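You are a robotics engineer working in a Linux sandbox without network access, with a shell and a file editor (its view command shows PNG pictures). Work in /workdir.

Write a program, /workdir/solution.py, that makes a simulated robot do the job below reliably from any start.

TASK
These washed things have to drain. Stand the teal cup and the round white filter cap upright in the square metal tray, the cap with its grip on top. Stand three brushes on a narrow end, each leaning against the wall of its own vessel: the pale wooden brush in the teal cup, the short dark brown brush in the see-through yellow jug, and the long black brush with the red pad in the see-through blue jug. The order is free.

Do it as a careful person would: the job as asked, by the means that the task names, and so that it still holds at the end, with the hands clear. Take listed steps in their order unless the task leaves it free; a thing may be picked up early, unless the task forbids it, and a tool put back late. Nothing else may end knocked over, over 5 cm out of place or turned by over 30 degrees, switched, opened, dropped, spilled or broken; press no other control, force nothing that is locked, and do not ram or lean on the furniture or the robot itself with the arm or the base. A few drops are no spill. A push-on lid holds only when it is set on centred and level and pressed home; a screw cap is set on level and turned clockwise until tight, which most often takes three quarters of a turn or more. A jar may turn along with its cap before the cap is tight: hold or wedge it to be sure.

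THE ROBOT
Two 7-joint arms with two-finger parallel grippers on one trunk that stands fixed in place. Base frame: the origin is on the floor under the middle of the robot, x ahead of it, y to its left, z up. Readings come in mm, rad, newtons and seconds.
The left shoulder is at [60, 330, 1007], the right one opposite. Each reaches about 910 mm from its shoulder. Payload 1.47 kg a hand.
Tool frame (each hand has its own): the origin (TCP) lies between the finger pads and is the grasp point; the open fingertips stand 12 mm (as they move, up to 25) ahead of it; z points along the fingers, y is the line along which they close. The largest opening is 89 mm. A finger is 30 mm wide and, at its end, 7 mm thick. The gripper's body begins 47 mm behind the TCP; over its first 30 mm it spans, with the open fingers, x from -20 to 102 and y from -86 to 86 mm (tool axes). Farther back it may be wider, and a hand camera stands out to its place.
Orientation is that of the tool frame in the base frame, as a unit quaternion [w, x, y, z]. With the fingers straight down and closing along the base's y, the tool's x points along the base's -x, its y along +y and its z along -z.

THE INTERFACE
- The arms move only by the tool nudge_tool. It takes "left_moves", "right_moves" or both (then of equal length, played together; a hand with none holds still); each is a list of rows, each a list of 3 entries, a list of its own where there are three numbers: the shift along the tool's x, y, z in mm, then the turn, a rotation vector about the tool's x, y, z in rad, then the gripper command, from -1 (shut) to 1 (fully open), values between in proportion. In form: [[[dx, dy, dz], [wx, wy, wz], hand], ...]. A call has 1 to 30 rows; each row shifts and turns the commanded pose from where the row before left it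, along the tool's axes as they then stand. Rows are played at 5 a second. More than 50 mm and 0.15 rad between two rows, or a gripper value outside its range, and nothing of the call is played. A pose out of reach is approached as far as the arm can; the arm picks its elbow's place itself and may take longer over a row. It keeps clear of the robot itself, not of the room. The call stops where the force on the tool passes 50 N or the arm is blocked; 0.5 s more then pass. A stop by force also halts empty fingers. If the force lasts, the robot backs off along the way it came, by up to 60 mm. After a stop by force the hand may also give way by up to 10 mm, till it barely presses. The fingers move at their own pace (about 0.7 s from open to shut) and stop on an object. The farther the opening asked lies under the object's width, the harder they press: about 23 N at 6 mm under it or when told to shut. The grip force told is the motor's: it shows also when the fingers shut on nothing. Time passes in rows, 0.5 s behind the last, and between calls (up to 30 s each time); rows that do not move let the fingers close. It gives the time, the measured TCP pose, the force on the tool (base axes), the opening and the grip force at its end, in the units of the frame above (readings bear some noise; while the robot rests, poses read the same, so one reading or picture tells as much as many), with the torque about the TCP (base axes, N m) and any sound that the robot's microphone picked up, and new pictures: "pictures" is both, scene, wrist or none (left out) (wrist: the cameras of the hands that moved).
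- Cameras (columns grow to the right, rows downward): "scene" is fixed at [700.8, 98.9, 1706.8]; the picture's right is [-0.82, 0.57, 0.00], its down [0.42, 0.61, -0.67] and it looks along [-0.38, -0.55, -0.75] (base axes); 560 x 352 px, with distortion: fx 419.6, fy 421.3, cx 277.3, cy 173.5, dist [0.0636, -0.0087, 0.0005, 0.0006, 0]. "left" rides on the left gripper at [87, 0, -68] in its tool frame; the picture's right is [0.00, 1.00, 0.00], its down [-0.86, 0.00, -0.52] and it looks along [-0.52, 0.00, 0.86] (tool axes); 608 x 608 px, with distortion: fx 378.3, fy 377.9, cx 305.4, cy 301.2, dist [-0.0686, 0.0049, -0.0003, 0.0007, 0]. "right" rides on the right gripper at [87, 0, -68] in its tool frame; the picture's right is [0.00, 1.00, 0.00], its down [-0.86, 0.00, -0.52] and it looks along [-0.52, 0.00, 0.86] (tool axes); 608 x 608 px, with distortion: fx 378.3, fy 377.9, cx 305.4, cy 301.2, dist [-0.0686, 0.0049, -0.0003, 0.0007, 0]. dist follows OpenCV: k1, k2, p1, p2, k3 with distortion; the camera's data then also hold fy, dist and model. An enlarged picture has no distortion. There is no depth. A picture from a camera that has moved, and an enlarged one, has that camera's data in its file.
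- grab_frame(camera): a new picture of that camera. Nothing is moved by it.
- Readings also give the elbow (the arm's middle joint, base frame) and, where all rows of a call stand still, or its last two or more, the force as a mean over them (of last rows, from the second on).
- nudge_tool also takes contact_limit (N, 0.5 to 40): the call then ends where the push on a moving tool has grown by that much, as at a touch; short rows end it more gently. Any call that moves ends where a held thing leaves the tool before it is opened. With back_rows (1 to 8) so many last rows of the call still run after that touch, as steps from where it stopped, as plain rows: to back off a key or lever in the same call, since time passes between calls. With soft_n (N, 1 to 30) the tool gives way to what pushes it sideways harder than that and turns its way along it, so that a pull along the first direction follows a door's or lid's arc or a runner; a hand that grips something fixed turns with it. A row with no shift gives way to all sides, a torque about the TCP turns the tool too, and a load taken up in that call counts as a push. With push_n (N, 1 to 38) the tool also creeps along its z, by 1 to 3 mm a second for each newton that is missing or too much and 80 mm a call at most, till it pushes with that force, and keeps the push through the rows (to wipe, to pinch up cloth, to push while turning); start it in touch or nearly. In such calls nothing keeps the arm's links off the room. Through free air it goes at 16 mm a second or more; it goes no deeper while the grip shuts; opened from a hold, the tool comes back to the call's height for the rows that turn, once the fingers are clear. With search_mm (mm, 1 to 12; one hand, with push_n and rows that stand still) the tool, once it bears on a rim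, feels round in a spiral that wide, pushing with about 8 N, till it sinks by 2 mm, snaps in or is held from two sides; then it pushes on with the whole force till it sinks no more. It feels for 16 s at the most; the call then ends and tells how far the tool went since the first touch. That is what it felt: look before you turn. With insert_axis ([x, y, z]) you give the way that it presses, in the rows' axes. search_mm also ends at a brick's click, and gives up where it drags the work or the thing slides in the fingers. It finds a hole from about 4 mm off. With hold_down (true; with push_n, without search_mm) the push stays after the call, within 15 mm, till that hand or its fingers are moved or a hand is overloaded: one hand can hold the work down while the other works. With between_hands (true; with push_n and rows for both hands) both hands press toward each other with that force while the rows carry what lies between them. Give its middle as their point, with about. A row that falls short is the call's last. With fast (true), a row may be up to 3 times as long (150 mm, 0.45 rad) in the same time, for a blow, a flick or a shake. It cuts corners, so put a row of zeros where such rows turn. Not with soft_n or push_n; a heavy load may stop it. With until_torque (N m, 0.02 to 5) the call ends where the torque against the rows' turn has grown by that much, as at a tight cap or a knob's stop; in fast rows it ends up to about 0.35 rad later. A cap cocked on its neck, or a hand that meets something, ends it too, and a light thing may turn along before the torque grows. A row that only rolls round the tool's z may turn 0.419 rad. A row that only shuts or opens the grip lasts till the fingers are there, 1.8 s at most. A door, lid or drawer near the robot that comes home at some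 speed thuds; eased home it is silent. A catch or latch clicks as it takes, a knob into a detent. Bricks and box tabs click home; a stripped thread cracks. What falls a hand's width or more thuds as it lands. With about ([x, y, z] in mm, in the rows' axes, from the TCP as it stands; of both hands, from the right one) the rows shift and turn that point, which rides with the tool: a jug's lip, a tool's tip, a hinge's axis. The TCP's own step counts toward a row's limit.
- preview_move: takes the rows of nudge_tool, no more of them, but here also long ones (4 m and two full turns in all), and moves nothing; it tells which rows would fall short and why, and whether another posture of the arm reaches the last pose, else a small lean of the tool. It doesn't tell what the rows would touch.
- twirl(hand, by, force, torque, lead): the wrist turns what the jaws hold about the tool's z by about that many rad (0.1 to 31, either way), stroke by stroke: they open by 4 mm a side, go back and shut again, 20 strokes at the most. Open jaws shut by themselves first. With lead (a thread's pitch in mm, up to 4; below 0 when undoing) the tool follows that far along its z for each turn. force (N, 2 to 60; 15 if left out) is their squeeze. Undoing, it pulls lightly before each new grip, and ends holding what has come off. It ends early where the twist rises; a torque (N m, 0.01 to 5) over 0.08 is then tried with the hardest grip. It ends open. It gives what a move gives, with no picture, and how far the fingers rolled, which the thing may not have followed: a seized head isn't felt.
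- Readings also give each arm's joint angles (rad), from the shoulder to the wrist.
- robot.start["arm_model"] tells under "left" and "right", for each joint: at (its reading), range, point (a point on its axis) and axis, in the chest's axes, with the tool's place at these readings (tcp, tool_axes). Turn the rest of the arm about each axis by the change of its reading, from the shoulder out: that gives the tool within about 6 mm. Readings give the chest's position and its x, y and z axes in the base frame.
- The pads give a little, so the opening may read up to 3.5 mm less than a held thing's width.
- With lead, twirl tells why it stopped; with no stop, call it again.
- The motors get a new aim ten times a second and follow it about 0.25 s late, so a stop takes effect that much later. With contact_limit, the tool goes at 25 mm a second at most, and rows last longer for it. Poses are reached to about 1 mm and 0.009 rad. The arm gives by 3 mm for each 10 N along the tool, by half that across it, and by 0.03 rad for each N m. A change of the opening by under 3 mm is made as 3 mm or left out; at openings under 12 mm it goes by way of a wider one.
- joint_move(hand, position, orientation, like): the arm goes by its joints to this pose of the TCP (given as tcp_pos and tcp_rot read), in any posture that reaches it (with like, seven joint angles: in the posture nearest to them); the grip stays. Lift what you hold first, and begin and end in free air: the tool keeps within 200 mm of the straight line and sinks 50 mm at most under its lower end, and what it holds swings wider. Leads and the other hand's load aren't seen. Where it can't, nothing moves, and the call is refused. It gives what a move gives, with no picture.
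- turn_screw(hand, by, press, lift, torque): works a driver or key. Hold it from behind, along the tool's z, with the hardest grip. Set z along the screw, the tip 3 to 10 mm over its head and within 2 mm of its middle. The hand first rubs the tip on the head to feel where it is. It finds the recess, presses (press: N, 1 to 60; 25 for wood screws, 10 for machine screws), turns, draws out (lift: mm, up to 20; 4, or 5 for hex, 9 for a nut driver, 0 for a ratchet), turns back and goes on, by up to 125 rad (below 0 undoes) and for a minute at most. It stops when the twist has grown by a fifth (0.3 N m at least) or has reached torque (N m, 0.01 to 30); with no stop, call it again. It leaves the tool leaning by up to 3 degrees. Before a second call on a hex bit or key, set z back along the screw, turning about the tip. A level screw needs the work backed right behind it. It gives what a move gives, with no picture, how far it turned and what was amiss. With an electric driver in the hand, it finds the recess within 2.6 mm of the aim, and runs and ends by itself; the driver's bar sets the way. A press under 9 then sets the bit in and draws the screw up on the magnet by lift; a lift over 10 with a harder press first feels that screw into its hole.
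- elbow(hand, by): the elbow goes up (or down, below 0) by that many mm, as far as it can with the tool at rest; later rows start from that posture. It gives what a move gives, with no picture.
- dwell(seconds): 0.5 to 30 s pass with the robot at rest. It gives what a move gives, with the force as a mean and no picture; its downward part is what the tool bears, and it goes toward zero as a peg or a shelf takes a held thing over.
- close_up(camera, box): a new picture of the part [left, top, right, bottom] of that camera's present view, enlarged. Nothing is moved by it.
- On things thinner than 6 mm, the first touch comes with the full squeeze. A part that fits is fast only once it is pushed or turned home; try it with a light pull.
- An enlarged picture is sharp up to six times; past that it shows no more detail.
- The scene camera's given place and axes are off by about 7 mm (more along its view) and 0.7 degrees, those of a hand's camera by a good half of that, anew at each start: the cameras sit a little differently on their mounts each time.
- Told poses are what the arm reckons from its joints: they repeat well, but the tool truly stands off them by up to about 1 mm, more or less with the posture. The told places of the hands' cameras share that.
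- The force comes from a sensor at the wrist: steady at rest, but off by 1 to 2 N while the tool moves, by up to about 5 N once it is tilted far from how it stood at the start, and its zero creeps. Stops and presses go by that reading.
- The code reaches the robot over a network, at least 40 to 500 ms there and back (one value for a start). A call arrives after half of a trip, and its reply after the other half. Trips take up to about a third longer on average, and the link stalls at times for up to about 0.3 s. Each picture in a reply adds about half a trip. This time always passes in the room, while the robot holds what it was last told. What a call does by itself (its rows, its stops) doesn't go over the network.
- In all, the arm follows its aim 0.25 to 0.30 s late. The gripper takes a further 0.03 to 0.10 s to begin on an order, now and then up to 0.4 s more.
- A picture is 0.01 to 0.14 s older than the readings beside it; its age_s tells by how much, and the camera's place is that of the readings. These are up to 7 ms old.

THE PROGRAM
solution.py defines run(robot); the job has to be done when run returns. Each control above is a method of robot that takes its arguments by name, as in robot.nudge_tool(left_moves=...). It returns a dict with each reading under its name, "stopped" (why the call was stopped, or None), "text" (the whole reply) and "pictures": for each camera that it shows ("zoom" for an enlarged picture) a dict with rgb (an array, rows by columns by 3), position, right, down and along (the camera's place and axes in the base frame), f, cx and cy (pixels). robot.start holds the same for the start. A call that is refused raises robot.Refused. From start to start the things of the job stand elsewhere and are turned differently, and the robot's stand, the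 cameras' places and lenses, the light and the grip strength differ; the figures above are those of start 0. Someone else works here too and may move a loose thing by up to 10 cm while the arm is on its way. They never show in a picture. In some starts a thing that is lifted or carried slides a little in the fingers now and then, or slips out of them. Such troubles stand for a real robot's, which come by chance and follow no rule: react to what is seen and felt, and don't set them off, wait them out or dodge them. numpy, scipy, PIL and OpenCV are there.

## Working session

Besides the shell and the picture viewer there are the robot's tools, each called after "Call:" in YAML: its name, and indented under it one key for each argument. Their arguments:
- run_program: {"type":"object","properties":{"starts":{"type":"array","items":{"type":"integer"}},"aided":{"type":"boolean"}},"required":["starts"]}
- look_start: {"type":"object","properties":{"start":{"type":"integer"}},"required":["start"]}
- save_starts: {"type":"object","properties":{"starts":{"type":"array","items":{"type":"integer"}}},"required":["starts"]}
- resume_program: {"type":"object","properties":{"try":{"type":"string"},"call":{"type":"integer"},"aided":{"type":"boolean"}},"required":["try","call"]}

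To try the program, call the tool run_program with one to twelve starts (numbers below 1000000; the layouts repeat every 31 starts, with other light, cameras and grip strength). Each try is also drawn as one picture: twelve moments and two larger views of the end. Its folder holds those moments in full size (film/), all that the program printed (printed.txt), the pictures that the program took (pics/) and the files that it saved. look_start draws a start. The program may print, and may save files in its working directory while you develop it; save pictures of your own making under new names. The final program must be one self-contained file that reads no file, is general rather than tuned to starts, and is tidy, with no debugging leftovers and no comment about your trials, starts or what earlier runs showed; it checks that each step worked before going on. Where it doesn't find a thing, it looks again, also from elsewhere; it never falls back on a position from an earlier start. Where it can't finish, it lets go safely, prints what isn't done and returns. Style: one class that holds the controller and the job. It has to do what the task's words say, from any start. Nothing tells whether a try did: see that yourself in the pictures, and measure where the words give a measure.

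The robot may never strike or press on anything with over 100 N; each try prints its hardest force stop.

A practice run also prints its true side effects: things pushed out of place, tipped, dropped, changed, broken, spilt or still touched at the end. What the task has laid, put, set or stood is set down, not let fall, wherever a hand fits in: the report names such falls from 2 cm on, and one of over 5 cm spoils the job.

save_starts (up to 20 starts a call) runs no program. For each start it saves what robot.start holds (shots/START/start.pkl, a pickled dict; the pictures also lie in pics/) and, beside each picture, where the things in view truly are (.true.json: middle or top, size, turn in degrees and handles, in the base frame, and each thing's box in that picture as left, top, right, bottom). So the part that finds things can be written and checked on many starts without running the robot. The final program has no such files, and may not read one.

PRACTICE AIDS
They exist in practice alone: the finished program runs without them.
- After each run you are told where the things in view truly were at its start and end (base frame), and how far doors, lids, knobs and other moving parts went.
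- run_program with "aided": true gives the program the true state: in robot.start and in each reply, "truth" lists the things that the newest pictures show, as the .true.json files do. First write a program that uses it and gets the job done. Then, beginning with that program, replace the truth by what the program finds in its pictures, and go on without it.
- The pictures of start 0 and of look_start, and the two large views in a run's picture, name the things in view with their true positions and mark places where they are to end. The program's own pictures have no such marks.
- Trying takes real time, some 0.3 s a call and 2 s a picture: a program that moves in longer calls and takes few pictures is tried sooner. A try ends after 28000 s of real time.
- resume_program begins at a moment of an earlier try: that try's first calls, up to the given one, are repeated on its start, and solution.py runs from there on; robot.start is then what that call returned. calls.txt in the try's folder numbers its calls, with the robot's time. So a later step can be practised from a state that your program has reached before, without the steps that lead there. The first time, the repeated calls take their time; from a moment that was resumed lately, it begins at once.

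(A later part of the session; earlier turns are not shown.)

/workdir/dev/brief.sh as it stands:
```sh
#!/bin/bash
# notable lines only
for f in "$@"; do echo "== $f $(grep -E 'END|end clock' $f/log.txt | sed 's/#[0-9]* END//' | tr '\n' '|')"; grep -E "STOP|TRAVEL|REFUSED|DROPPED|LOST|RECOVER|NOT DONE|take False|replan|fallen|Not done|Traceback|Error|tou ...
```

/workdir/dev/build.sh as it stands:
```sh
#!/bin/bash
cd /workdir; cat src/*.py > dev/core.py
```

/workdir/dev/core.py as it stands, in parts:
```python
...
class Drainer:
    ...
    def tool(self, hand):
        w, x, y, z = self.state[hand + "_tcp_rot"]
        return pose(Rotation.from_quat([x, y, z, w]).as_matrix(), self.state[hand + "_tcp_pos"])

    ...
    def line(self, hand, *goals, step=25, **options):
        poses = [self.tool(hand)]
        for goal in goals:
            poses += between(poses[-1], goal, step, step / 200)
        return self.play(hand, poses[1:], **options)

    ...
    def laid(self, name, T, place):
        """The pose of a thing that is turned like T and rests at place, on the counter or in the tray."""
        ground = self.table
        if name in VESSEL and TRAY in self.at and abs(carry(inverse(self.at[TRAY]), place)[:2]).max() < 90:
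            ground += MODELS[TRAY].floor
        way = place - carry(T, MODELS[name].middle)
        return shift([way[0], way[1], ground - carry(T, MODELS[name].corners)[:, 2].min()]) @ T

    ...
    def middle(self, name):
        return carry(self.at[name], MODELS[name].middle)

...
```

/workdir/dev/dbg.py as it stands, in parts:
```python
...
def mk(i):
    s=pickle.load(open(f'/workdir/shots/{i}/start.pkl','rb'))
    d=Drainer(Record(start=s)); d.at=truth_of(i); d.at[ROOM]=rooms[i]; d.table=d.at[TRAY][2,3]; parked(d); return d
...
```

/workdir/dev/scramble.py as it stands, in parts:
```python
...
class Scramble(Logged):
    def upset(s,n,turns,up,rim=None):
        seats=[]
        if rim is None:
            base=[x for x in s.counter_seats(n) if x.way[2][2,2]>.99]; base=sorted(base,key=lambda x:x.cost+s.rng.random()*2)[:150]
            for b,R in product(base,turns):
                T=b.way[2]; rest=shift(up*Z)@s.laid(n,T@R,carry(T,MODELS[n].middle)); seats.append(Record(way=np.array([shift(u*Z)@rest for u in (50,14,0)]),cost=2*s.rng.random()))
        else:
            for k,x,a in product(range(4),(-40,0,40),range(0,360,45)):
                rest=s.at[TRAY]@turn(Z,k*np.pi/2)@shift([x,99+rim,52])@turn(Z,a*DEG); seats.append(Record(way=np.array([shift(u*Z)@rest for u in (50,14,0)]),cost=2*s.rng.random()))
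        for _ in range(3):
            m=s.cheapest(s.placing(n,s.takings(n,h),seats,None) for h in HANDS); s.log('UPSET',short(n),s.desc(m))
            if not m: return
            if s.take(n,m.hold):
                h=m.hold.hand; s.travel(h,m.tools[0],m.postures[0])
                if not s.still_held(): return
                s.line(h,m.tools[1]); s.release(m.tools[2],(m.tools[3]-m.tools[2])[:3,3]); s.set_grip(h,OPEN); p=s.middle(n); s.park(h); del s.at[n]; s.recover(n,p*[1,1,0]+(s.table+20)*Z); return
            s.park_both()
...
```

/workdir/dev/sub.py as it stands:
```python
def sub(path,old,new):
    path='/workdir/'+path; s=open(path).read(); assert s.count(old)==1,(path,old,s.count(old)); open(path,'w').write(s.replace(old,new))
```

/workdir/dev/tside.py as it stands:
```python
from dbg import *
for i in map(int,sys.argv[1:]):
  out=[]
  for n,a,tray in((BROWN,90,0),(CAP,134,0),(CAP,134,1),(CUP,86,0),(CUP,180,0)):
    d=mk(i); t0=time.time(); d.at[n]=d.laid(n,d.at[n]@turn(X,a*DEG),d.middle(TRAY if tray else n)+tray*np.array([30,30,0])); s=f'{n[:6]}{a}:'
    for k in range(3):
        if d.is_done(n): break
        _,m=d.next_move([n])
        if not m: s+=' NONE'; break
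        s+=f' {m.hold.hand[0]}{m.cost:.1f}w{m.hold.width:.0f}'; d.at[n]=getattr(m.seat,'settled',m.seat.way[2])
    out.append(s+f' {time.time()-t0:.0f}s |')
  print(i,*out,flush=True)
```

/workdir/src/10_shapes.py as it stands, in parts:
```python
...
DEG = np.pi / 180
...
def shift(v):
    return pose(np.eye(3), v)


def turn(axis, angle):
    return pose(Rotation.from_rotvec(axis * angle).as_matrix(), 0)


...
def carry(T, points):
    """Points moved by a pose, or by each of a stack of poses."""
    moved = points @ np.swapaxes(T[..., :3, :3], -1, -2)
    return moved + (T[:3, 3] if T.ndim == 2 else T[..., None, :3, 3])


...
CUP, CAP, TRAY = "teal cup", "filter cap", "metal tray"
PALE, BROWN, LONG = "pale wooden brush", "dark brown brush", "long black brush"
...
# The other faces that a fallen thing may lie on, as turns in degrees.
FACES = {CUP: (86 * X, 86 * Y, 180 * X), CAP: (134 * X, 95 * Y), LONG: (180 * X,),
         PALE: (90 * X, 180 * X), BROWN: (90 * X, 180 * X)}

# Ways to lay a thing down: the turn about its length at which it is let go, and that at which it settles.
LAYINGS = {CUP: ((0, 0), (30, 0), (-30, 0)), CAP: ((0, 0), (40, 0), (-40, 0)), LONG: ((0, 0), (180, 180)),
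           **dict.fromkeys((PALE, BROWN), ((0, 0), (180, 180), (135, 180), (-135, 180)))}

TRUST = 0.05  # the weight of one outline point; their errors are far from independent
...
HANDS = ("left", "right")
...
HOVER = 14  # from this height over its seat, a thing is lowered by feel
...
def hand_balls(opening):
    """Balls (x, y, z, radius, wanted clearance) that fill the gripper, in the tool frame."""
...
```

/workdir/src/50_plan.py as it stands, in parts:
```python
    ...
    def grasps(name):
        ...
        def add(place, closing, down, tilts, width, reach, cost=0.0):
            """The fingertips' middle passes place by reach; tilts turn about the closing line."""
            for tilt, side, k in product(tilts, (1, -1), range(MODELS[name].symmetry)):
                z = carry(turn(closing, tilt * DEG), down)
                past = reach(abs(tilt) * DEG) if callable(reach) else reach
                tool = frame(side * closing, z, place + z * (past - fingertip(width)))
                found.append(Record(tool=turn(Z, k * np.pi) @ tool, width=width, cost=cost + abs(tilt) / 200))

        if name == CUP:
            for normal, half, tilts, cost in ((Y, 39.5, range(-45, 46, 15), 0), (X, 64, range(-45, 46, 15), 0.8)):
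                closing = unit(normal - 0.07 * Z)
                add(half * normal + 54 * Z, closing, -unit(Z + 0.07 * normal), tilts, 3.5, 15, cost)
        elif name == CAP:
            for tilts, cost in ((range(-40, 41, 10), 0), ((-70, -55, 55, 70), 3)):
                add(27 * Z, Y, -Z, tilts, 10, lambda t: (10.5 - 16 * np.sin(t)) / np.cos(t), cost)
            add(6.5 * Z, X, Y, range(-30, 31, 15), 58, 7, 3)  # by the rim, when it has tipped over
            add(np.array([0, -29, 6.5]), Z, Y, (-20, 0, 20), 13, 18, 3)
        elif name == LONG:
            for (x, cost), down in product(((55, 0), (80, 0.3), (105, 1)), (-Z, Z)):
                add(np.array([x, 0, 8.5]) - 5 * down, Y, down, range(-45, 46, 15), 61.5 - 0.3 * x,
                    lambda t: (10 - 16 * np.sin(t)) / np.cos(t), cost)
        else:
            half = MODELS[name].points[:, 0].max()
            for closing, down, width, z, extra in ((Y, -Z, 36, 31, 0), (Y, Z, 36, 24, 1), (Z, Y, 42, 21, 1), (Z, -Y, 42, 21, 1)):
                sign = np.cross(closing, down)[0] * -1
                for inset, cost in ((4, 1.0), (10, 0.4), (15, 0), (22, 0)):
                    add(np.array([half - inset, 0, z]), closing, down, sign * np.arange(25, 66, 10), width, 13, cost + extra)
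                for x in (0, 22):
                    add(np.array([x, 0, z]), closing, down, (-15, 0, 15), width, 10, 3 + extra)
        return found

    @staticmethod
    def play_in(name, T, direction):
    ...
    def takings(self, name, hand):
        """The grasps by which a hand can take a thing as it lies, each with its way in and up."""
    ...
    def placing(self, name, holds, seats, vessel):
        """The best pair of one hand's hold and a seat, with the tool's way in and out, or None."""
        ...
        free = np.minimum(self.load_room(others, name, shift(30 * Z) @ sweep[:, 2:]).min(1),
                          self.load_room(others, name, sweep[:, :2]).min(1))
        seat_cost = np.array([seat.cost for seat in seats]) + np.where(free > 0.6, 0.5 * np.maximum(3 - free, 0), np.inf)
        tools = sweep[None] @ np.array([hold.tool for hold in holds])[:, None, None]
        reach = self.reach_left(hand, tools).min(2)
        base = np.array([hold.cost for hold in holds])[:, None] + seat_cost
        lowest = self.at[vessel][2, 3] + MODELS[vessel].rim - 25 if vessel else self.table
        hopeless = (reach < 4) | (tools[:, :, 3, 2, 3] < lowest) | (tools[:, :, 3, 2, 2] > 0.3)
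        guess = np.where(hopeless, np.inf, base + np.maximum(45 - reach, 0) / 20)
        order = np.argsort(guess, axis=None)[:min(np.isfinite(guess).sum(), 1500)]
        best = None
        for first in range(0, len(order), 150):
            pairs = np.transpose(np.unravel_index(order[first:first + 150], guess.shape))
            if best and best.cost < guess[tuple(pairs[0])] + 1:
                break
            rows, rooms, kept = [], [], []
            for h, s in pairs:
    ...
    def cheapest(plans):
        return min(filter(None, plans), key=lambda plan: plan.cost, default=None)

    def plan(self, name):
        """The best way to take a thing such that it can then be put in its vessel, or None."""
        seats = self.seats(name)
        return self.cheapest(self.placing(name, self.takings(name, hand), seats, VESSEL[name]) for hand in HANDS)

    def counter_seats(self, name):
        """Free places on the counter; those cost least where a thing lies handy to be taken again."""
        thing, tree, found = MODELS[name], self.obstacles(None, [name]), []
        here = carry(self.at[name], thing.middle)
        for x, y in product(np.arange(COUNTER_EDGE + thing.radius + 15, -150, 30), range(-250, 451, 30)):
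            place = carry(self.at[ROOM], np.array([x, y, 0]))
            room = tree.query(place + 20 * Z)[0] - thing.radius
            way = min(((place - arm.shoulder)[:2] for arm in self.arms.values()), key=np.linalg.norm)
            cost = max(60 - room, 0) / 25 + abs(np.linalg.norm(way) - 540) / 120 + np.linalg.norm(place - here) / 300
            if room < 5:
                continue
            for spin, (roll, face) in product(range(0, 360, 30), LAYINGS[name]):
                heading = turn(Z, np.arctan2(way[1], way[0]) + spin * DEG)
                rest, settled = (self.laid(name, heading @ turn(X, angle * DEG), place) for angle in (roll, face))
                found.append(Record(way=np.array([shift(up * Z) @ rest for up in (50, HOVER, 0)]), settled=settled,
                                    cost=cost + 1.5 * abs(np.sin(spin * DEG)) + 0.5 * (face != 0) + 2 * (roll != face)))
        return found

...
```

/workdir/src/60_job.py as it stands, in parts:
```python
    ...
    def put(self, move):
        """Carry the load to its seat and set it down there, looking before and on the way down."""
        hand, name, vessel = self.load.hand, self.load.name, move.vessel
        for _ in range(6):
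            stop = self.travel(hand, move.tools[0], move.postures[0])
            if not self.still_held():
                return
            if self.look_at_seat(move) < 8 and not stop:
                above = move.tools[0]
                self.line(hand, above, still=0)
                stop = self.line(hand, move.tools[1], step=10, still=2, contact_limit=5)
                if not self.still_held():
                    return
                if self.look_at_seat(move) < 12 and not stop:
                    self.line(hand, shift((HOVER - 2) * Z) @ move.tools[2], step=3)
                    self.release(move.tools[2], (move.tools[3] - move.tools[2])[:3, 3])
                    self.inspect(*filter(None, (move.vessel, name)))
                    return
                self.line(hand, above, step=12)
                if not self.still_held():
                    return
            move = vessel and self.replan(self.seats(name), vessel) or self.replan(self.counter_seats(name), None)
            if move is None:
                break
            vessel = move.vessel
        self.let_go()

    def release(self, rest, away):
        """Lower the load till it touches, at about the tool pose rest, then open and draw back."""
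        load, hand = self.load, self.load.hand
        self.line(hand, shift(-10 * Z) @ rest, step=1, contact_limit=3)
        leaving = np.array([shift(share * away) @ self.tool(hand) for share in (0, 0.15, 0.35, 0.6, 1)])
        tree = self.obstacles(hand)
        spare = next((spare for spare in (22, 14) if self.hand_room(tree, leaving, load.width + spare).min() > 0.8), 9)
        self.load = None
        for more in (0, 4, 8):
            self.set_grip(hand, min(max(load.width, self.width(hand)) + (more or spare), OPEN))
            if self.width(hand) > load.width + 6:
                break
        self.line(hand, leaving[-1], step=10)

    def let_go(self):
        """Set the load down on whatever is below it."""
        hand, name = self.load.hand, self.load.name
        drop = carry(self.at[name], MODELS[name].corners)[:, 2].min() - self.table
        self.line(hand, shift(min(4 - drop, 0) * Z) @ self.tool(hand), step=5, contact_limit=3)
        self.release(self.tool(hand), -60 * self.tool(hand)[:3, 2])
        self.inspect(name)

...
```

```bash
cd /workdir && PYTHONPATH=dev python - <<'E'
from sub import sub
sub('src/50_plan.py','''            for closing, down, width, z, extra in ((Y, -Z, 36, 31, 0), (Y, Z, 36, 24, 1), (Z, Y, 42, 21, 1), (Z, -Y, 42, 21, 1)):
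                sign = np.cross(closing, down)[0] * -1
                for inset, cost in ((4, 1.0), (10, 0.4), (15, 0), (22, 0)):
                    add(np.array([half - inset, 0, z]), closing, down, sign * np.arange(25, 66, 10), width, 13, cost + extra)
                for x in (0, 22):
                    add(np.array([x, 0, z]), closing, down, (-15, 0, 15), width, 10, 3 + extra)
''','''            for closing, down, width, axis, extra in ((Y, -Z, 36, 31 * Z, 0), (Y, Z, 36, 18 * Z, 1),
                                                      (Z, Y, 42, 21 * Z - 6 * Y, 1), (Z, -Y, 42, 21 * Z + 6 * Y, 1)):
                inward = -np.cross(closing, down)[0] * np.arange(25, 66, 10)
                for inset, cost in ((4, 1.0), (10, 0.4), (15, 0), (22, 0)):
                    add(axis + (half - inset) * X, closing, down, inward, width, 13, cost + extra)
                for x in (0, 22):
                    add(axis + x * X, closing, down, (-15, 0, 15), width, 14, 3 + extra)
''')
sub('src/50_plan.py','''                found.append(Record(way=np.array([shift(up * Z) @ rest for up in (50, HOVER, 0)]), settled=settled,
                                    cost=cost + 1.5 * abs(np.sin(spin * DEG)) + 0.5 * (face != 0) + 2 * (roll != face)))
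''','''                fall = 9 if abs(roll) == 135 else 0  # room for the finger below
                found.append(Record(way=np.array([shift((up + fall) * Z) @ rest for up in (50, HOVER, 0)]),
                                    cost=cost + 1.5 * abs(np.sin(spin * DEG)) + 0.5 * (face != 0) + 2 * (roll != face),
                                    settled=settled, fall=fall))
''')
sub('src/50_plan.py','''                fall = 9 if abs(roll) == 135 else 0  # room for the finger below
''','')
sub('src/50_plan.py','for spin, (roll, face) in','for spin, (roll, fall, face) in')
sub('src/10_shapes.py','''# Ways to lay a thing down: the turn about its length at which it is let go, and that at which it settles.
LAYINGS = {CUP: ((0, 0), (30, 0), (-30, 0)), CAP: ((0, 0), (40, 0), (-40, 0)), LONG: ((0, 0), (180, 180)),
           **dict.fromkeys((PALE, BROWN), ((0, 0), (180, 180), (135, 180), (-135, 180)))}
''','''# Ways to lay a thing down: its roll when it is let go, the gap left for a finger under it, and its roll at rest.
LAYINGS = {CUP: ((0, 0, 0), (30, 0, 0), (-30, 0, 0)), CAP: ((0, 0, 0), (40, 0, 0), (-40, 0, 0)),
           LONG: ((0, 0, 0), (180, 0, 180)),
           **dict.fromkeys((PALE, BROWN), ((0, 0, 0), (180, 0, 180), (135, 9, 180), (-135, 9, 180)))}
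''')
sub('src/60_job.py','''                    self.release(move.tools[2], (move.tools[3] - move.tools[2])[:3, 3])
''','''                    depth = 10 if vessel or not move.seat.fall else 0
                    self.line(hand, shift(-depth * Z) @ move.tools[2], step=1, contact_limit=3)
                    self.release((move.tools[3] - move.tools[2])[:3, 3])
''')
sub('src/60_job.py','''    def release(self, rest, away):
        """Lower the load till it touches, at about the tool pose rest, then open and draw back."""
        load, hand = self.load, self.load.hand
        self.line(hand, shift(-10 * Z) @ rest, step=1, contact_limit=3)
''','''    def release(self, away):
        """Open the fingers as far as there is room, and draw them back by the shift away."""
        load, hand = self.load, self.load.hand
''')
sub('src/60_job.py','''        self.line(hand, shift(min(4 - drop, 0) * Z) @ self.tool(hand), step=5, contact_limit=3)
        self.release(self.tool(hand), -60 * self.tool(hand)[:3, 2])
''','''        self.line(hand, shift(-max(drop + 8, 2) * Z) @ self.tool(hand), step=2.5, contact_limit=3)
        self.release(-60 * self.tool(hand)[:3, 2])
''')
sub('dev/scramble.py',"s.line(h,m.tools[1]); s.release(m.tools[2],","s.line(h,m.tools[1]); s.line(h,shift(-10*Z)@m.tools[2],step=1,contact_limit=3); s.release(")
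sub('dev/tside.py',"((BROWN,90,0),(CAP,134,0),(CAP,134,1),(CUP,86,0),(CUP,180,0))","((BROWN,90*X,0),(BROWN,180*X,0),(PALE,90*X,0),(PALE,180*X,0),(CAP,95*Y,0),(CAP,95*Y,1),(CUP,86*Y,0))")
sub('dev/tside.py',"turn(X,a*DEG)","turn(a,DEG)")
sub('dev/tside.py',"s=f'{n[:6]}{a}:'","s=f'{n[:4]}{a.sum():.0f}:'\n    if n==PALE: d.at[CUP]=d.plan(CUP).seat.way[2]")
E
bash dev/build.sh; cd dev; python tside.py 27 15 3 16 & python tside.py 0 5 9 12; wait
```

```text
27 dark90: r5.9w42 l6.1w36 11s | dark180: l5.6w36 3s | pale90: r2.6w42 3s | pale180: r3.5w36 4s | filt95: NONE 0s | filt95: NONE 0s | teal86: NONE 0s |
0 dark90: r11.4w42 r5.9w36 8s | dark180: r8.9w36 r5.9w36 9s | pale90: r2.2w42 4s | pale180: r3.9w36 3s | filt95: NONE 1s | filt95: r8.8w10 r1.2w10 9s | teal86: NONE 0s |
15 dark90: NONE 6s | dark180: l6.4w36 3s | pale90: l2.1w42 4s | pale180: l2.2w36 3s | filt95: NONE 0s | filt95: NONE 0s | teal86: NONE 0s |
3 dark90: r5.6w42 l6.3w36 9s | dark180: l5.9w36 2s | pale90: r3.0w42 4s | pale180: r2.6w36 4s | filt95: NONE 1s | filt95: NONE 0s | teal86: NONE 0s |
5 dark90: l8.7w42 l6.3w36 9s | dark180: l6.8w36 l6.3w36 8s | pale90: r2.1w42 3s | pale180: r3.6w36 3s | filt95: r2.4w10 2s | filt95: r8.5w10 2s | teal86: NONE 0s |
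16 dark90: NONE 4s | dark180: l6.7w36 1s | pale90: r2.0w42 5s | pale180: r3.2w36 5s | filt95: NONE 0s | filt95: NONE 0s | teal86: NONE 0s |
9 dark90: NONE 5s | dark180: l5.7w36 2s | pale90: r2.4w42 4s | pale180: r2.9w36 4s | filt95: r1.8w10 1s | filt95: r1.9w10 1s | teal86: NONE 0s |
12 dark90: NONE 3s | dark180: NONE 3s | pale90: r2.3w42 4s | pale180: r3.4w36 4s | filt95: r2.7w10 2s | filt95: r4.6w10 1s | teal86: NONE 0s |
```

```bash
cd /workdir && PYTHONPATH=dev python - <<'E'
from sub import sub
sub('src/10_shapes.py','''# Ways to lay a thing down: its roll when it is let go, the gap left for a finger under it, and its roll at rest.
LAYINGS = {CUP: ((0, 0, 0), (30, 0, 0), (-30, 0, 0)), CAP: ((0, 0, 0), (40, 0, 0), (-40, 0, 0)),
           LONG: ((0, 0, 0), (180, 0, 180)),
           **dict.fromkeys((PALE, BROWN), ((0, 0, 0), (180, 0, 180), (135, 9, 180), (-135, 9, 180)))}
''','''# Ways to lay a thing down: its roll at rest, its tilt from that when let go, and the gap for a finger under it.
FLAT, UPTURNED = (0, 0 * X, 0), (180, 0 * X, 0)
LAYINGS = {CUP: (FLAT, (0, 30 * X, 0), (0, -30 * X, 0)),
           CAP: (FLAT, *((0, 40 * axis, 0) for axis in (X, -X, Y, -Y))),
           PALE: (FLAT, UPTURNED, (90, 0 * X, 0), (-90, 0 * X, 0)),
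           BROWN: (FLAT, UPTURNED, (180, 45 * X, 9), (180, -45 * X, 9)),
           LONG: (FLAT, UPTURNED)}
''')
sub('src/10_shapes.py','(86 * X, 86 * Y, 180 * X)','(86 * X, 180 * X)')
s=open('/workdir/src/50_plan.py').read()
a=s.index('            for spin, (roll, fall, face)'); b=s.index('        return found\n\n    def detour')
s=s[:a]+'''            for spin, (roll, tilt, gap) in product(range(0, 360, 30), LAYINGS[name]):
                settled = self.laid(name, turn(Z, np.arctan2(way[1], way[0]) + spin * DEG) @ turn(X, roll * DEG), place)
                rest = shift(gap * Z) @ self.laid(name, settled @ turn(tilt, DEG), place)
                found.append(Record(way=np.array([shift(up * Z) @ rest for up in (50, HOVER, 0)]),
                                    cost=cost + 1.5 * abs(np.sin(spin * DEG)) + 0.5 * (roll != 0) + 2 * tilt.any(),
                                    settled=settled, gap=gap))
'''+s[b:]
open('/workdir/src/50_plan.py','w').write(s)
sub('src/60_job.py','move.seat.fall','move.seat.gap')
sub('src/50_plan.py','''            add(6.5 * Z, X, Y, range(-30, 31, 15), 58, 7, 3)  # by the rim, when it has tipped over
''','''            for closing, down in ((X, Y), (Y, X)):  # by the rim, when it has tipped over
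                add(6.5 * Z, closing, down, range(-30, 31, 15), 58, 7, 3)
''')
sub('dev/tside.py',"(PALE,90*X,0),(PALE,180*X,0),","")
sub('dev/tside.py',",(CUP,86*Y,0)",",(CAP,134*X,1)")
E
bash dev/build.sh; cd dev; cat > t1.py <<'E'
from dbg import *
for i in map(int,sys.argv[1:]):
    d=mk(i); n=BROWN; T0=d.at[n]
    d.at[n]=d.laid(n,T0@turn(X,90*DEG),d.middle(n))
    seats=d.counter_seats(n); tk=[d.takings(n,h) for h in HANDS]; print(i,len(seats),[len(t) for t in tk])
    for S in (seats,[s for s in seats if s.gap]):
        m=d.cheapest(d.placing(n,h,S,None) for h in tk); print(m and m.cost)
E
python t1.py 15 16 9 12
```

```text
15 2352 [51, 0]
None
7.170432586301512
16 1968 [40, 0]
None
5.7621628085843515
9 2064 [48, 0]
None
5.513922960081269
12 1968 [0, 0]
None
None
```

```bash
cd /workdir && PYTHONPATH=dev python - <<'E'
from sub import sub
sub('src/50_plan.py','''        guess = np.where(hopeless,''','''        for h, hold in enumerate(holds):
            balls = hand_balls(hold.width)
            hopeless[h] |= (carry(tools[h, :, 3], balls[:, :3])[..., 2] - balls[:, 3]).min(1) < self.table
        guess = np.where(hopeless,''')
E
bash dev/build.sh; cd dev; python tside.py 27 15 3 16 & python tside.py 0 5 9 12; wait
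```

```text
27 dark90: l5.4w42 l6.1w36 11s | dark180: l5.6w36 3s | filt95: r6.7w58 r1.1w10 7s | filt95: NONE 2s | filt134: r10.2w13 r1.1w10 6s |
0 dark90: r11.4w42 r5.9w36 9s | dark180: r8.9w36 r5.9w36 9s | filt95: r9.2w58 r1.2w10 8s | filt95: r6.5w10 2s | filt134: r11.9w58 r1.1w10 8s |
15 dark90: l7.2w42 l7.5w36 8s | dark180: l6.4w36 4s | filt95: l6.4w58 l1.1w10 10s | filt95: NONE 2s | filt134: NONE 1s |
5 dark90: l8.7w42 l6.3w36 8s | dark180: l6.8w36 l6.3w36 8s | filt95: r2.4w10 2s | filt95: r8.5w10 2s | filt134: NONE 1s |
9 dark90: l5.5w42 l6.2w36 8s | dark180: l5.7w36 2s | filt95: r1.8w10 1s | filt95: r1.9w10 2s | filt134: r8.1w13 r1.2w10 6s |
3 dark90: r5.6w42 l6.3w36 9s | dark180: l5.9w36 2s | filt95: r7.0w58 r1.2w10 7s | filt95: NONE 3s | filt134: NONE 1s |
12 dark90: NONE 3s | dark180: NONE 3s | filt95: r2.7w10 2s | filt95: r4.6w10 1s | filt134: NONE 1s |
16 dark90: l5.8w42 l7.1w36 6s | dark180: l6.7w36 1s | filt95: r7.9w58 r1.4w10 7s | filt95: NONE 2s | filt134: r10.1w13 r1.1w10 6s |
```

Call:
run_program:
  starts: [213,201,225,202,222,215,223,224]
  aided: true

```text
start 213: the program ran to its end; ended at 735 s after 333 calls; force stops 0; side effects: none; picture: runs/019_start213/film.png
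truly, at the start (base frame, mm): clothes brush middle [573.0, -39.0, 913.0], turned 94.0 degrees; catch jug middle [838.0, 15.0, 960.0], turned -57.0 degrees; suede brush middle [647.0, 91.0, 924.0], turned 90.0 degrees; measuring jug middle [721.0, 296.0, 953.0], turned -66.0 degrees; steam water cup middle [684.0, -43.0, 936.0], turned 4.0 degrees; steel tray middle [799.0, -223.0, 925.0], turned 95.0 degrees; pump filter middle [633.0, -298.0, 922.0], turned 4.0 degrees; collar brush middle [616.0, -209.0, 924.0], turned 4.0 degrees
truly, at the end (base frame, mm): clothes brush middle [803.0, 47.0, 1020.0], turned 147.0 degrees; catch jug middle [838.0, 15.0, 960.0], turned -58.0 degrees; suede brush middle [621.0, 216.0, 920.0], turned -5.0 degrees; measuring jug middle [721.0, 296.0, 953.0], turned -66.0 degrees; steam water cup middle [784.0, -248.0, 940.0], turned -12.0 degrees; steel tray middle [799.0, -223.0, 925.0], turned 95.0 degrees; pump filter middle [835.0, -165.0, 926.0], turned -25.0 degrees; collar brush middle [771.0, -232.0, 965.0], turned -98.0 degrees; denim patch middle [358.0, -625.0, 904.0], its own corners [[298.0, -706.0, 904.0], [434.0, -684.0, 905.0], [417.0, -548.0, 904.0], [282.0, -569.0, 906.0]], 100% lying open
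truly, parts that move: detergent pump slides from 0 (shut) to 18 (open) mm: -0 at the start, -0 to -0 on the way, -0 at the end; softener pump slides from 0 (shut) to 18 (open) mm: -0 at the start, -0 to -0 on the way, -0 at the end; oxy bleach pump slides from 0 (shut) to 18 (open) mm: -0 at the start, -0 to -0 on the way, -0 at the end; water distiller switch turns from -7 (shut) to 7 (open) degrees: -7 at the start, -7 to -7 on the way, -7 at the end; dial turns from 0 (shut) to 355 (open) degrees: 0 at the start, 0 to 0 on the way, 0 at the end; water distiller head turns from 0 (shut) to 100 (open) degrees: -0 at the start, -0 to -0 on the way, -0 at the end; top rag chest drawer slides from 0 (shut) to 475 (open) mm: 0 at the start, 0 to 0 on the way, 0 at the end; second rag chest drawer slides from 0 (shut) to 475 (open) mm: 0 at the start, 0 to 0 on the way, 0 at the end

start 201: the program ran to its end; ended at 695 s after 341 calls; force stops 0; side effects: none; picture: runs/019_start201/film.png
truly, at the start (base frame, mm): clothes brush middle [409.0, 412.0, 914.0], turned 141.0 degrees; catch jug middle [530.0, 636.0, 961.0], turned 149.0 degrees; suede brush middle [368.0, 595.0, 924.0], turned 8.0 degrees; measuring jug middle [290.0, 782.0, 953.0], turned 176.0 degrees; steam water cup middle [488.0, 489.0, 936.0], turned 51.0 degrees; steel tray middle [730.0, 421.0, 926.0], turned 145.0 degrees; pump filter middle [601.0, 239.0, 922.0], turned 30.0 degrees; collar brush middle [562.0, 326.0, 924.0], turned 51.0 degrees
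truly, at the end (base frame, mm): clothes brush middle [547.0, 595.0, 1028.0], turned -90.0 degrees; catch jug middle [530.0, 636.0, 961.0], turned 149.0 degrees; suede brush middle [503.0, 425.0, 921.0], turned -136.0 degrees; measuring jug middle [290.0, 782.0, 953.0], turned 176.0 degrees; steam water cup middle [702.0, 406.0, 940.0], turned -21.0 degrees; steel tray middle [730.0, 421.0, 926.0], turned 145.0 degrees; pump filter middle [719.0, 499.0, 926.0], turned 54.0 degrees; collar brush middle [696.0, 391.0, 970.0], turned 69.0 degrees; label printer print button middle [525.0, -464.0, 981.0], slid to -0.0 (shut 0.0, open 2.0); sewing machine foot lever middle [374.0, -660.0, 1121.0], turned to 50.0 degrees (shut 0.0, open 50.0); label printer tape lid middle [599.0, -426.0, 1008.0], turned to -0.0 degrees (shut 0.0, open 100.0); sewing machine sew button middle [311.0, -675.0, 1103.0], slid to -0.0 (shut 0.0, open 2.0); label printer word dial middle [560.0, -327.0, 937.0], turned to 0.0 degrees (shut 0.0, open 180.0); label printer switch middle [622.0, -344.0, 984.0], turned to -7.0 degrees (shut -7.0, open 7.0); label printer middle [569.0, -457.0, 953.0], turned -129.0 degrees
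truly, parts that move: label printer print button slides from 0 (shut) to 2 (open) mm: -0 at the start, -0 to -0 on the way, -0 at the end; label printer tape lid turns from 0 (shut) to 100 (open) degrees: -0 at the start, -0 to -0 on the way, -0 at the end; label printer word dial turns from 0 (shut) to 180 (open) degrees: 0 at the start, 0 to 0 on the way, 0 at the end; label printer switch turns from -7 (shut) to 7 (open) degrees: -7 at the start, -7 to -7 on the way, -7 at the end; sewing machine foot lever turns from 0 (shut) to 50 (open) degrees: 50 at the start, 50 to 50 on the way, 50 at the end; sewing machine sew button slides from 0 (shut) to 2 (open) mm: -0 at the start, -0 to -0 on the way, -0 at the end; dial turns from 0 (shut) to 355 (open) degrees: 0 at the start, 0 to 0 on the way, 0 at the end; detergent pump slides from 0 (shut) to 18 (open) mm: -0 at the start, -0 to -0 on the way, -0 at the end

start 225: the program ran to its end; ended at 1076 s after 493 calls; force stops 0; side effects: none; picture: runs/019_start225/film.png
truly, at the start (base frame, mm): clothes brush middle [540.0, -94.0, 902.0], turned 90.0 degrees; catch jug middle [788.0, 0.0, 949.0], turned -85.0 degrees; suede brush middle [613.0, 54.0, 912.0], turned 93.0 degrees; measuring jug middle [766.0, 179.0, 941.0], turned -42.0 degrees; steam water cup middle [650.0, -106.0, 924.0], turned 0.0 degrees; steel tray middle [771.0, -323.0, 914.0], turned -76.0 degrees; pump filter middle [576.0, -340.0, 910.0], turned 80.0 degrees; collar brush middle [570.0, -266.0, 912.0], turned 0.0 degrees
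truly, at the end (base frame, mm): clothes brush middle [760.0, 39.0, 1016.0], turned 152.0 degrees; catch jug middle [789.0, 6.0, 949.0], turned -87.0 degrees; suede brush middle [586.0, 267.0, 909.0], turned -6.0 degrees; measuring jug middle [766.0, 179.0, 941.0], turned -42.0 degrees; steam water cup middle [730.0, -333.0, 928.0], turned -77.0 degrees; steel tray middle [771.0, -323.0, 914.0], turned -76.0 degrees; pump filter middle [810.0, -255.0, 914.0], turned 14.0 degrees; collar brush middle [714.0, -338.0, 957.0], turned -167.0 degrees
truly, parts that move: detergent pump slides from 0 (shut) to 18 (open) mm: -0 at the start, -0 to -0 on the way, -0 at the end; softener pump slides from 0 (shut) to 18 (open) mm: -0 at the start, -0 to -0 on the way, -0 at the end; water distiller switch turns from -7 (shut) to 7 (open) degrees: -7 at the start, -7 to -7 on the way, -7 at the end; water distiller head turns from 0 (shut) to 100 (open) degrees: -0 at the start, -0 to -0 on the way, -0 at the end; dial turns from 0 (shut) to 355 (open) degrees: 0 at the start, 0 to 0 on the way, 0 at the end; oxy bleach pump slides from 0 (shut) to 18 (open) mm: -0 at the start, -0 to -0 on the way, -0 at the end; top rag chest drawer slides from 0 (shut) to 475 (open) mm: 0 at the start, 0 to 0 on the way, 0 at the end; second rag chest drawer slides from 0 (shut) to 475 (open) mm: 0 at the start, 0 to 0 on the way, 0 at the end

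start 202: the program ran to its end; ended at 487 s after 223 calls; force stops 0; side effects: none; picture: runs/019_start202/film.png
truly, at the start (base frame, mm): clothes brush middle [595.0, -71.0, 902.0], turned 86.0 degrees; catch jug middle [868.0, -13.0, 949.0], turned -107.0 degrees; suede brush middle [714.0, 29.0, 912.0], turned -47.0 degrees; measuring jug middle [822.0, 162.0, 941.0], turned 50.0 degrees; steam water cup middle [711.0, -81.0, 924.0], turned -10.0 degrees; steel tray middle [797.0, -336.0, 914.0], turned 169.0 degrees; pump filter middle [618.0, -335.0, 910.0], turned -4.0 degrees; collar brush middle [546.0, -283.0, 912.0], turned -105.0 degrees
truly, at the end (base frame, mm): clothes brush middle [845.0, 14.0, 1016.0], turned 161.0 degrees; catch jug middle [868.0, -13.0, 949.0], turned -107.0 degrees; suede brush middle [819.0, 145.0, 944.0], turned 174.0 degrees; measuring jug middle [823.0, 161.0, 941.0], turned 50.0 degrees; steam water cup middle [789.0, -302.0, 928.0], turned -27.0 degrees; steel tray middle [797.0, -336.0, 914.0], turned 169.0 degrees; pump filter middle [767.0, -391.0, 912.0], turned 100.0 degrees; collar brush middle [796.0, -288.0, 958.0], turned -116.0 degrees; denim patch middle [301.0, -622.0, 893.0], its own corners [[230.0, -693.0, 892.0], [368.0, -691.0, 893.0], [370.0, -554.0, 893.0], [233.0, -556.0, 894.0]], 100% lying open
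truly, parts that move: detergent pump slides from 0 (shut) to 18 (open) mm: -0 at the start, -0 to -0 on the way, -0 at the end; softener pump slides from 0 (shut) to 18 (open) mm: -0 at the start, -0 to -0 on the way, -0 at the end; water distiller switch turns from -7 (shut) to 7 (open) degrees: -7 at the start, -7 to -7 on the way, -7 at the end; water distiller head turns from 0 (shut) to 100 (open) degrees: -0 at the start, -0 to -0 on the way, -0 at the end; dial turns from 0 (shut) to 355 (open) degrees: 0 at the start, 0 to 0 on the way, 0 at the end; oxy bleach pump slides from 0 (shut) to 18 (open) mm: -0 at the start, -0 to -0 on the way, -0 at the end; top rag chest drawer slides from 0 (shut) to 475 (open) mm: 0 at the start, 0 to 0 on the way, 0 at the end

start 222: the program ran to its end; ended at 546 s after 228 calls; force stops 0; side effects: none; picture: runs/019_start222/film.png
truly, at the start (base frame, mm): clothes brush middle [611.0, -2.0, 912.0], turned 97.0 degrees; catch jug middle [883.0, 86.0, 959.0], turned -104.0 degrees; suede brush middle [675.0, 105.0, 922.0], turned 78.0 degrees; measuring jug middle [720.0, 273.0, 951.0], turned -58.0 degrees; steam water cup middle [722.0, -2.0, 934.0], turned 7.0 degrees; steel tray middle [862.0, -220.0, 924.0], turned 1.0 degrees; pump filter middle [652.0, -247.0, 920.0], turned -175.0 degrees; collar brush middle [661.0, -170.0, 922.0], turned 7.0 degrees
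truly, at the end (base frame, mm): clothes brush middle [857.0, 97.0, 1026.0], turned -164.0 degrees; catch jug middle [883.0, 86.0, 959.0], turned -103.0 degrees; suede brush middle [713.0, 297.0, 954.0], turned 61.0 degrees; measuring jug middle [719.0, 273.0, 951.0], turned -60.0 degrees; steam water cup middle [841.0, -184.0, 938.0], turned 7.0 degrees; steel tray middle [862.0, -220.0, 924.0], turned 1.0 degrees; pump filter middle [822.0, -263.0, 933.0], turned 1.0 degrees; collar brush middle [827.0, -202.0, 966.0], turned 88.0 degrees; denim patch middle [423.0, -598.0, 903.0], its own corners [[366.0, -681.0, 902.0], [501.0, -654.0, 904.0], [478.0, -518.0, 903.0], [344.0, -546.0, 904.0]], 100% lying open; label printer word dial middle [206.0, -638.0, 935.0], turned to 0.0 degrees (shut 0.0, open 180.0)
truly, parts that move: label printer word dial turns from 0 (shut) to 180 (open) degrees: 0 at the start, 0 to 0 on the way, 0 at the end; detergent pump slides from 0 (shut) to 18 (open) mm: -0 at the start, -0 to -0 on the way, -0 at the end; softener pump slides from 0 (shut) to 18 (open) mm: -0 at the start, -0 to -0 on the way, -0 at the end; water distiller switch turns from -7 (shut) to 7 (open) degrees: -7 at the start, -7 to -7 on the way, -7 at the end; dial turns from 0 (shut) to 355 (open) degrees: 0 at the start, 0 to 0 on the way, 0 at the end; oxy bleach pump slides from 0 (shut) to 18 (open) mm: -0 at the start, -0 to -0 on the way, -0 at the end; top rag chest drawer slides from 0 (shut) to 475 (open) mm: 0 at the start, 0 to 0 on the way, 0 at the end; second rag chest drawer slides from 0 (shut) to 475 (open) mm: 0 at the start, 0 to 0 on the way, 0 at the end

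start 215: the program ran to its end; ended at 763 s after 302 calls; force stops 0; side effects: none; picture: runs/019_start215/film.png
truly, at the start (base frame, mm): clothes brush middle [527.0, -118.0, 907.0], turned 84.0 degrees; catch jug middle [820.0, -88.0, 954.0], turned 96.0 degrees; suede brush middle [683.0, -24.0, 917.0], turned 153.0 degrees; measuring jug middle [798.0, 198.0, 946.0], turned 41.0 degrees; steam water cup middle [636.0, -141.0, 929.0], turned -6.0 degrees; steel tray middle [738.0, -332.0, 919.0], turned -6.0 degrees; pump filter middle [564.0, -369.0, 915.0], turned 37.0 degrees; collar brush middle [541.0, -292.0, 917.0], turned -6.0 degrees
truly, at the end (base frame, mm): clothes brush middle [791.0, -119.0, 1021.0], turned -159.0 degrees; catch jug middle [820.0, -88.0, 954.0], turned 96.0 degrees; suede brush middle [791.0, 191.0, 949.0], turned 12.0 degrees; measuring jug middle [798.0, 200.0, 946.0], turned 43.0 degrees; steam water cup middle [712.0, -343.0, 933.0], turned -109.0 degrees; steel tray middle [738.0, -332.0, 919.0], turned -6.0 degrees; pump filter middle [792.0, -349.0, 919.0], turned -5.0 degrees; collar brush middle [728.0, -347.0, 963.0], turned 161.0 degrees
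truly, parts that move: softener pump slides from 0 (shut) to 18 (open) mm: -0 at the start, -0 to -0 on the way, -0 at the end; detergent pump slides from 0 (shut) to 18 (open) mm: -0 at the start, -0 to -0 on the way, -0 at the end; water distiller head turns from 0 (shut) to 100 (open) degrees: -0 at the start, -0 to -0 on the way, -0 at the end; water distiller switch turns from -7 (shut) to 7 (open) degrees: -7 at the start, -7 to -7 on the way, -7 at the end; dial turns from 0 (shut) to 355 (open) degrees: 0 at the start, 0 to 0 on the way, 0 at the end; oxy bleach pump slides from 0 (shut) to 18 (open) mm: -0 at the start, -0 to -0 on the way, -0 at the end; top rag chest drawer slides from 0 (shut) to 475 (open) mm: 0 at the start, 0 to 0 on the way, 0 at the end; second rag chest drawer slides from 0 (shut) to 475 (open) mm: 0 at the start, 0 to 0 on the way, 0 at the end

start 223: the program ran to its end; ended at 613 s after 268 calls; force stops 0; side effects: none; picture: runs/019_start223/film.png
truly, at the start (base frame, mm): clothes brush middle [536.0, -154.0, 914.0], turned 83.0 degrees; catch jug middle [816.0, -146.0, 962.0], turned -84.0 degrees; suede brush middle [645.0, -80.0, 925.0], turned 167.0 degrees; measuring jug middle [727.0, 135.0, 954.0], turned -88.0 degrees; steam water cup middle [644.0, -179.0, 937.0], turned -7.0 degrees; steel tray middle [743.0, -372.0, 926.0], turned -7.0 degrees; pump filter middle [501.0, -390.0, 923.0], turned -5.0 degrees; collar brush middle [546.0, -329.0, 925.0], turned -7.0 degrees
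truly, at the end (base frame, mm): clothes brush middle [784.0, -140.0, 1029.0], turned -159.0 degrees; catch jug middle [816.0, -146.0, 962.0], turned -84.0 degrees; suede brush middle [732.0, 151.0, 956.0], turned -44.0 degrees; measuring jug middle [727.0, 135.0, 954.0], turned -88.0 degrees; steam water cup middle [703.0, -382.0, 941.0], turned -97.0 degrees; steel tray middle [743.0, -371.0, 926.0], turned -7.0 degrees; pump filter middle [807.0, -322.0, 927.0], turned 143.0 degrees; collar brush middle [720.0, -384.0, 970.0], turned 177.0 degrees
truly, parts that move: detergent pump slides from 0 (shut) to 18 (open) mm: -0 at the start, -0 to -0 on the way, -0 at the end; softener pump slides from 0 (shut) to 18 (open) mm: -0 at the start, -0 to -0 on the way, -0 at the end; water distiller head turns from 0 (shut) to 100 (open) degrees: -0 at the start, -0 to -0 on the way, -0 at the end; water distiller switch turns from -7 (shut) to 7 (open) degrees: -7 at the start, -7 to -7 on the way, -7 at the end; dial turns from 0 (shut) to 355 (open) degrees: 0 at the start, 0 to 0.2 on the way, 0.2 at the end; oxy bleach pump slides from 0 (shut) to 18 (open) mm: -0 at the start, -0 to -0 on the way, -0 at the end; top rag chest drawer slides from 0 (shut) to 475 (open) mm: 0 at the start, 0 to 0 on the way, 0 at the end; second rag chest drawer slides from 0 (shut) to 475 (open) mm: 0 at the start, 0 to 0 on the way, 0 at the end

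start 224: the program ran to its end; ended at 736 s after 296 calls; force stops 0; side effects: none; picture: runs/019_start224/film.png
truly, at the start (base frame, mm): clothes brush middle [565.0, -76.0, 915.0], turned 89.0 degrees; catch jug middle [825.0, -34.0, 962.0], turned -1.0 degrees; suede brush middle [678.0, 25.0, 926.0], turned -34.0 degrees; measuring jug middle [702.0, 165.0, 955.0], turned -79.0 degrees; steam water cup middle [674.0, -91.0, 938.0], turned -1.0 degrees; steel tray middle [781.0, -304.0, 927.0], turned -109.0 degrees; pump filter middle [598.0, -339.0, 924.0], turned -1.0 degrees; collar brush middle [522.0, -307.0, 926.0], turned -104.0 degrees
truly, at the end (base frame, mm): clothes brush middle [775.0, -42.0, 1030.0], turned -170.0 degrees; catch jug middle [824.0, -35.0, 962.0], turned -1.0 degrees; suede brush middle [699.0, 187.0, 963.0], turned -135.0 degrees; measuring jug middle [702.0, 167.0, 955.0], turned -78.0 degrees; steam water cup middle [758.0, -325.0, 942.0], turned -19.0 degrees; steel tray middle [781.0, -304.0, 927.0], turned -109.0 degrees; pump filter middle [746.0, -233.0, 928.0], turned -49.0 degrees; collar brush middle [754.0, -341.0, 971.0], turned -109.0 degrees
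truly, parts that move: detergent pump slides from 0 (shut) to 18 (open) mm: -0 at the start, -0 to -0 on the way, -0 at the end; softener pump slides from 0 (shut) to 18 (open) mm: -0 at the start, -0 to -0 on the way, -0 at the end; water distiller switch turns from -7 (shut) to 7 (open) degrees: -7 at the start, -7 to -7 on the way, -7 at the end; dial turns from 0 (shut) to 355 (open) degrees: 0 at the start, 0 to 0 on the way, 0 at the end; oxy bleach pump slides from 0 (shut) to 18 (open) mm: -0 at the start, -0 to -0 on the way, -0 at the end; water distiller head turns from 0 (shut) to 100 (open) degrees: -0 at the start, -0 to -0 on the way, -0 at the end; top rag chest drawer slides from 0 (shut) to 475 (open) mm: 0 at the start, 0 to 0 on the way, 0 at the end; second rag chest drawer slides from 0 (shut) to 475 (open) mm: 0 at the start, 0 to 0 on the way, 0 at the end
```

```bash
cd /workdir && N=0 dev/brief.sh runs/019_start* | sed 's/est L[0-9a-z]* F[-0-9]* G[-0-9]* //g'; sed -n '/PLAN brown/,$p' runs/019_start213/log.txt | grep -E "brown|grip|STOP|take|seat|TRAV" | head -36 | cut -c1-130; for r in 201 225; do echo $r; grep -E "PLAN.*brown|put brown|DROP" runs/019_start$r/log.txt | cut -c1-100; done
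```

```text
== runs/019_start201  pale true L13b F1 G0| brown true L14b F-34 G-385| long true L14k F1 G-0|end clock 695.4 cpu 152|
== runs/019_start202  pale true L14b F1 G0| brown true L15b F1 G0| long true L13k F1 G2|end clock 486.5 cpu 91|
== runs/019_start213  pale true L6b F-6 G3| brown est out true L14b F-35 G-113| long true L27k F2 G1|end clock 735.0 cpu 146|
== runs/019_start215  pale true L14b F1 G-0| brown true L14b F1 G3| long true L14k F1 G-1|end clock 762.9 cpu 128|
== runs/019_start222  pale true L3b F-3 G-1| brown true L15b F1 G-2| long true L13k F1 G1|end clock 545.7 cpu 92|
== runs/019_start223  pale true L15b F0 G-2| brown true L16b F0 G2| long true L14k F1 G1|end clock 612.7 cpu 110|
== runs/019_start224  pale true L14b F-0 G-0| brown true L22k F1 G0| long true L13k F1 G-0|end clock 736.0 cpu 120|
== runs/019_start225  pale true L15b F0 G-1| brown est out true L0s F-36 G-168| long true L14k F1 G1|end clock 1076.3 cpu 250|
#213 PLAN brown right ->None cost 4.8 tilt 50 of brown
#216    see brown rs m0.68 mv3.6 e(-1,-0,-0) tilt 89/90
#220    see brown rs m0.54 mv3.9 e(0,-2,-1) tilt 89/90
#221    grip 0 -> 41.9 28.1N
#222   take True
#225    see brown rs m0.56 mv1.4 e(-1,-0,1) tilt 135/135
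#225    load brown prior m0.49 e(-1,1,0) tilt 135/135 
#225    seat shift 1.4 w41.9
#229    see brown rs m0.54 mv1.7 e(-1,-0,2) tilt 135/135
#229    load brown prior m0.46 e(-1,1,1) tilt 135/135 
#229    seat shift 0.0 w41.9
#232    grip 56 -> 56.0 0.0N touch=False dz-9.6
#233  inspect brown
#241    see brown sll m0.45 mv31.0 e(0,5,17) tilt 136/90
#241   put brown NOT DONE
#244 PLAN brown left ->yel cost 7.9 tilt 33 of brown
#247    see brown ls m0.44 mv6.7 e(-2,6,15) tilt 134/90
#251    see brown ls m0.34 rival0.32@8 mv10.3 e(-4,6,15) tilt 133/90
#252    grip 0 -> 0.0 22.8N
#253    grip 52 -> 51.8 0.0N
#254  inspect brown
#261    see brown sll m0.57 mv46.5 e(-3,3,14) tilt 137/90
#261   take False
#264 PLAN brown left ->None cost 8.8 tilt 15 of brown
#267    see brown ls m0.45 mv4.0 e(-3,4,13) tilt 135/90
#271    see brown ls m0.32 rival0.41@13 mv6.1 e(-5,7,12) tilt 134/90
#272    grip 0 -> 0.0 21.1N
#273    grip 52 -> 51.8 0.1N
#274  inspect brown
#282    see brown sll m0.57 mv44.1 e(-1,5,13) tilt 132/90
#282   take False
#285 PLAN brown right ->None cost 10.0 tilt 45 of brown
#288    see brown rs m0.32 rival0.33@9 mv3.7 e(-1,7,14) tilt 128/90
#292    see brown rs m0.40 mv3.0 e(0,4,14) tilt 131/90
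#293    grip 0 -> 0.0 22.7N
#294    grip 68 -> 67.8 0.1N
201
#88 PLAN cup left ->tray cost 9.7 tilt 4 of cup cap brown long
#119 PLAN cap left ->tray cost 1.9 tilt 20 of cap pale brown long
#150 PLAN pale left ->cup cost 2.9 tilt 79 of pale brown long
#183 PLAN long left ->blue cost 1.5 tilt 103 of brown long
#213 PLAN brown left ->None cost 7.5 tilt 50 of brown
#240   put brown NOT DONE
#243 PLAN brown left ->yel cost 6.9 tilt 33 of brown
#263 PLAN brown left ->None cost 8.2 tilt 0 of brown
#276 PLAN brown left ->None cost 8.3 tilt 0 of brown
#296 PLAN brown left ->None cost 7.0 tilt 0 of brown
225
#84 PLAN cup right ->tray cost 10.2 tilt 4 of cup cap brown long
#107 PLAN cup right ->tray cost 10.9 tilt 30 of cup cap brown long
#138 PLAN cap right ->tray cost 2.5 tilt 30 of cap pale brown long
#170 PLAN pale right ->cup cost 2.9 tilt 66 of pale brown long
#191   DROPPED at call 179 [589.7  51.5  61.7]
#194 PLAN pale right ->cup cost 2.8 tilt 66 of pale brown long
#215   DROPPED at call 203 [590.4  63.2  61.3]
#218 PLAN pale right ->cup cost 3.1 tilt 66 of pale brown long
#250 PLAN long left ->blue cost 1.1 tilt 88 of brown long
#284 PLAN brown left ->None cost 4.8 tilt 50 of brown
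#319   put brown NOT DONE
#322 PLAN brown left ->None cost 4.9 tilt 50 of brown
#357   put brown NOT DONE
#360 PLAN brown left ->None cost 5.0 tilt 50 of brown
#387   put brown NOT DONE
#390 PLAN brown left ->yel cost 9.3 tilt 33 of brown
#408 PLAN brown left ->None cost 7.5 tilt 45 of brown
#428 PLAN brown left ->None cost 7.8 tilt 45 of brown
#463   put brown NOT DONE
```

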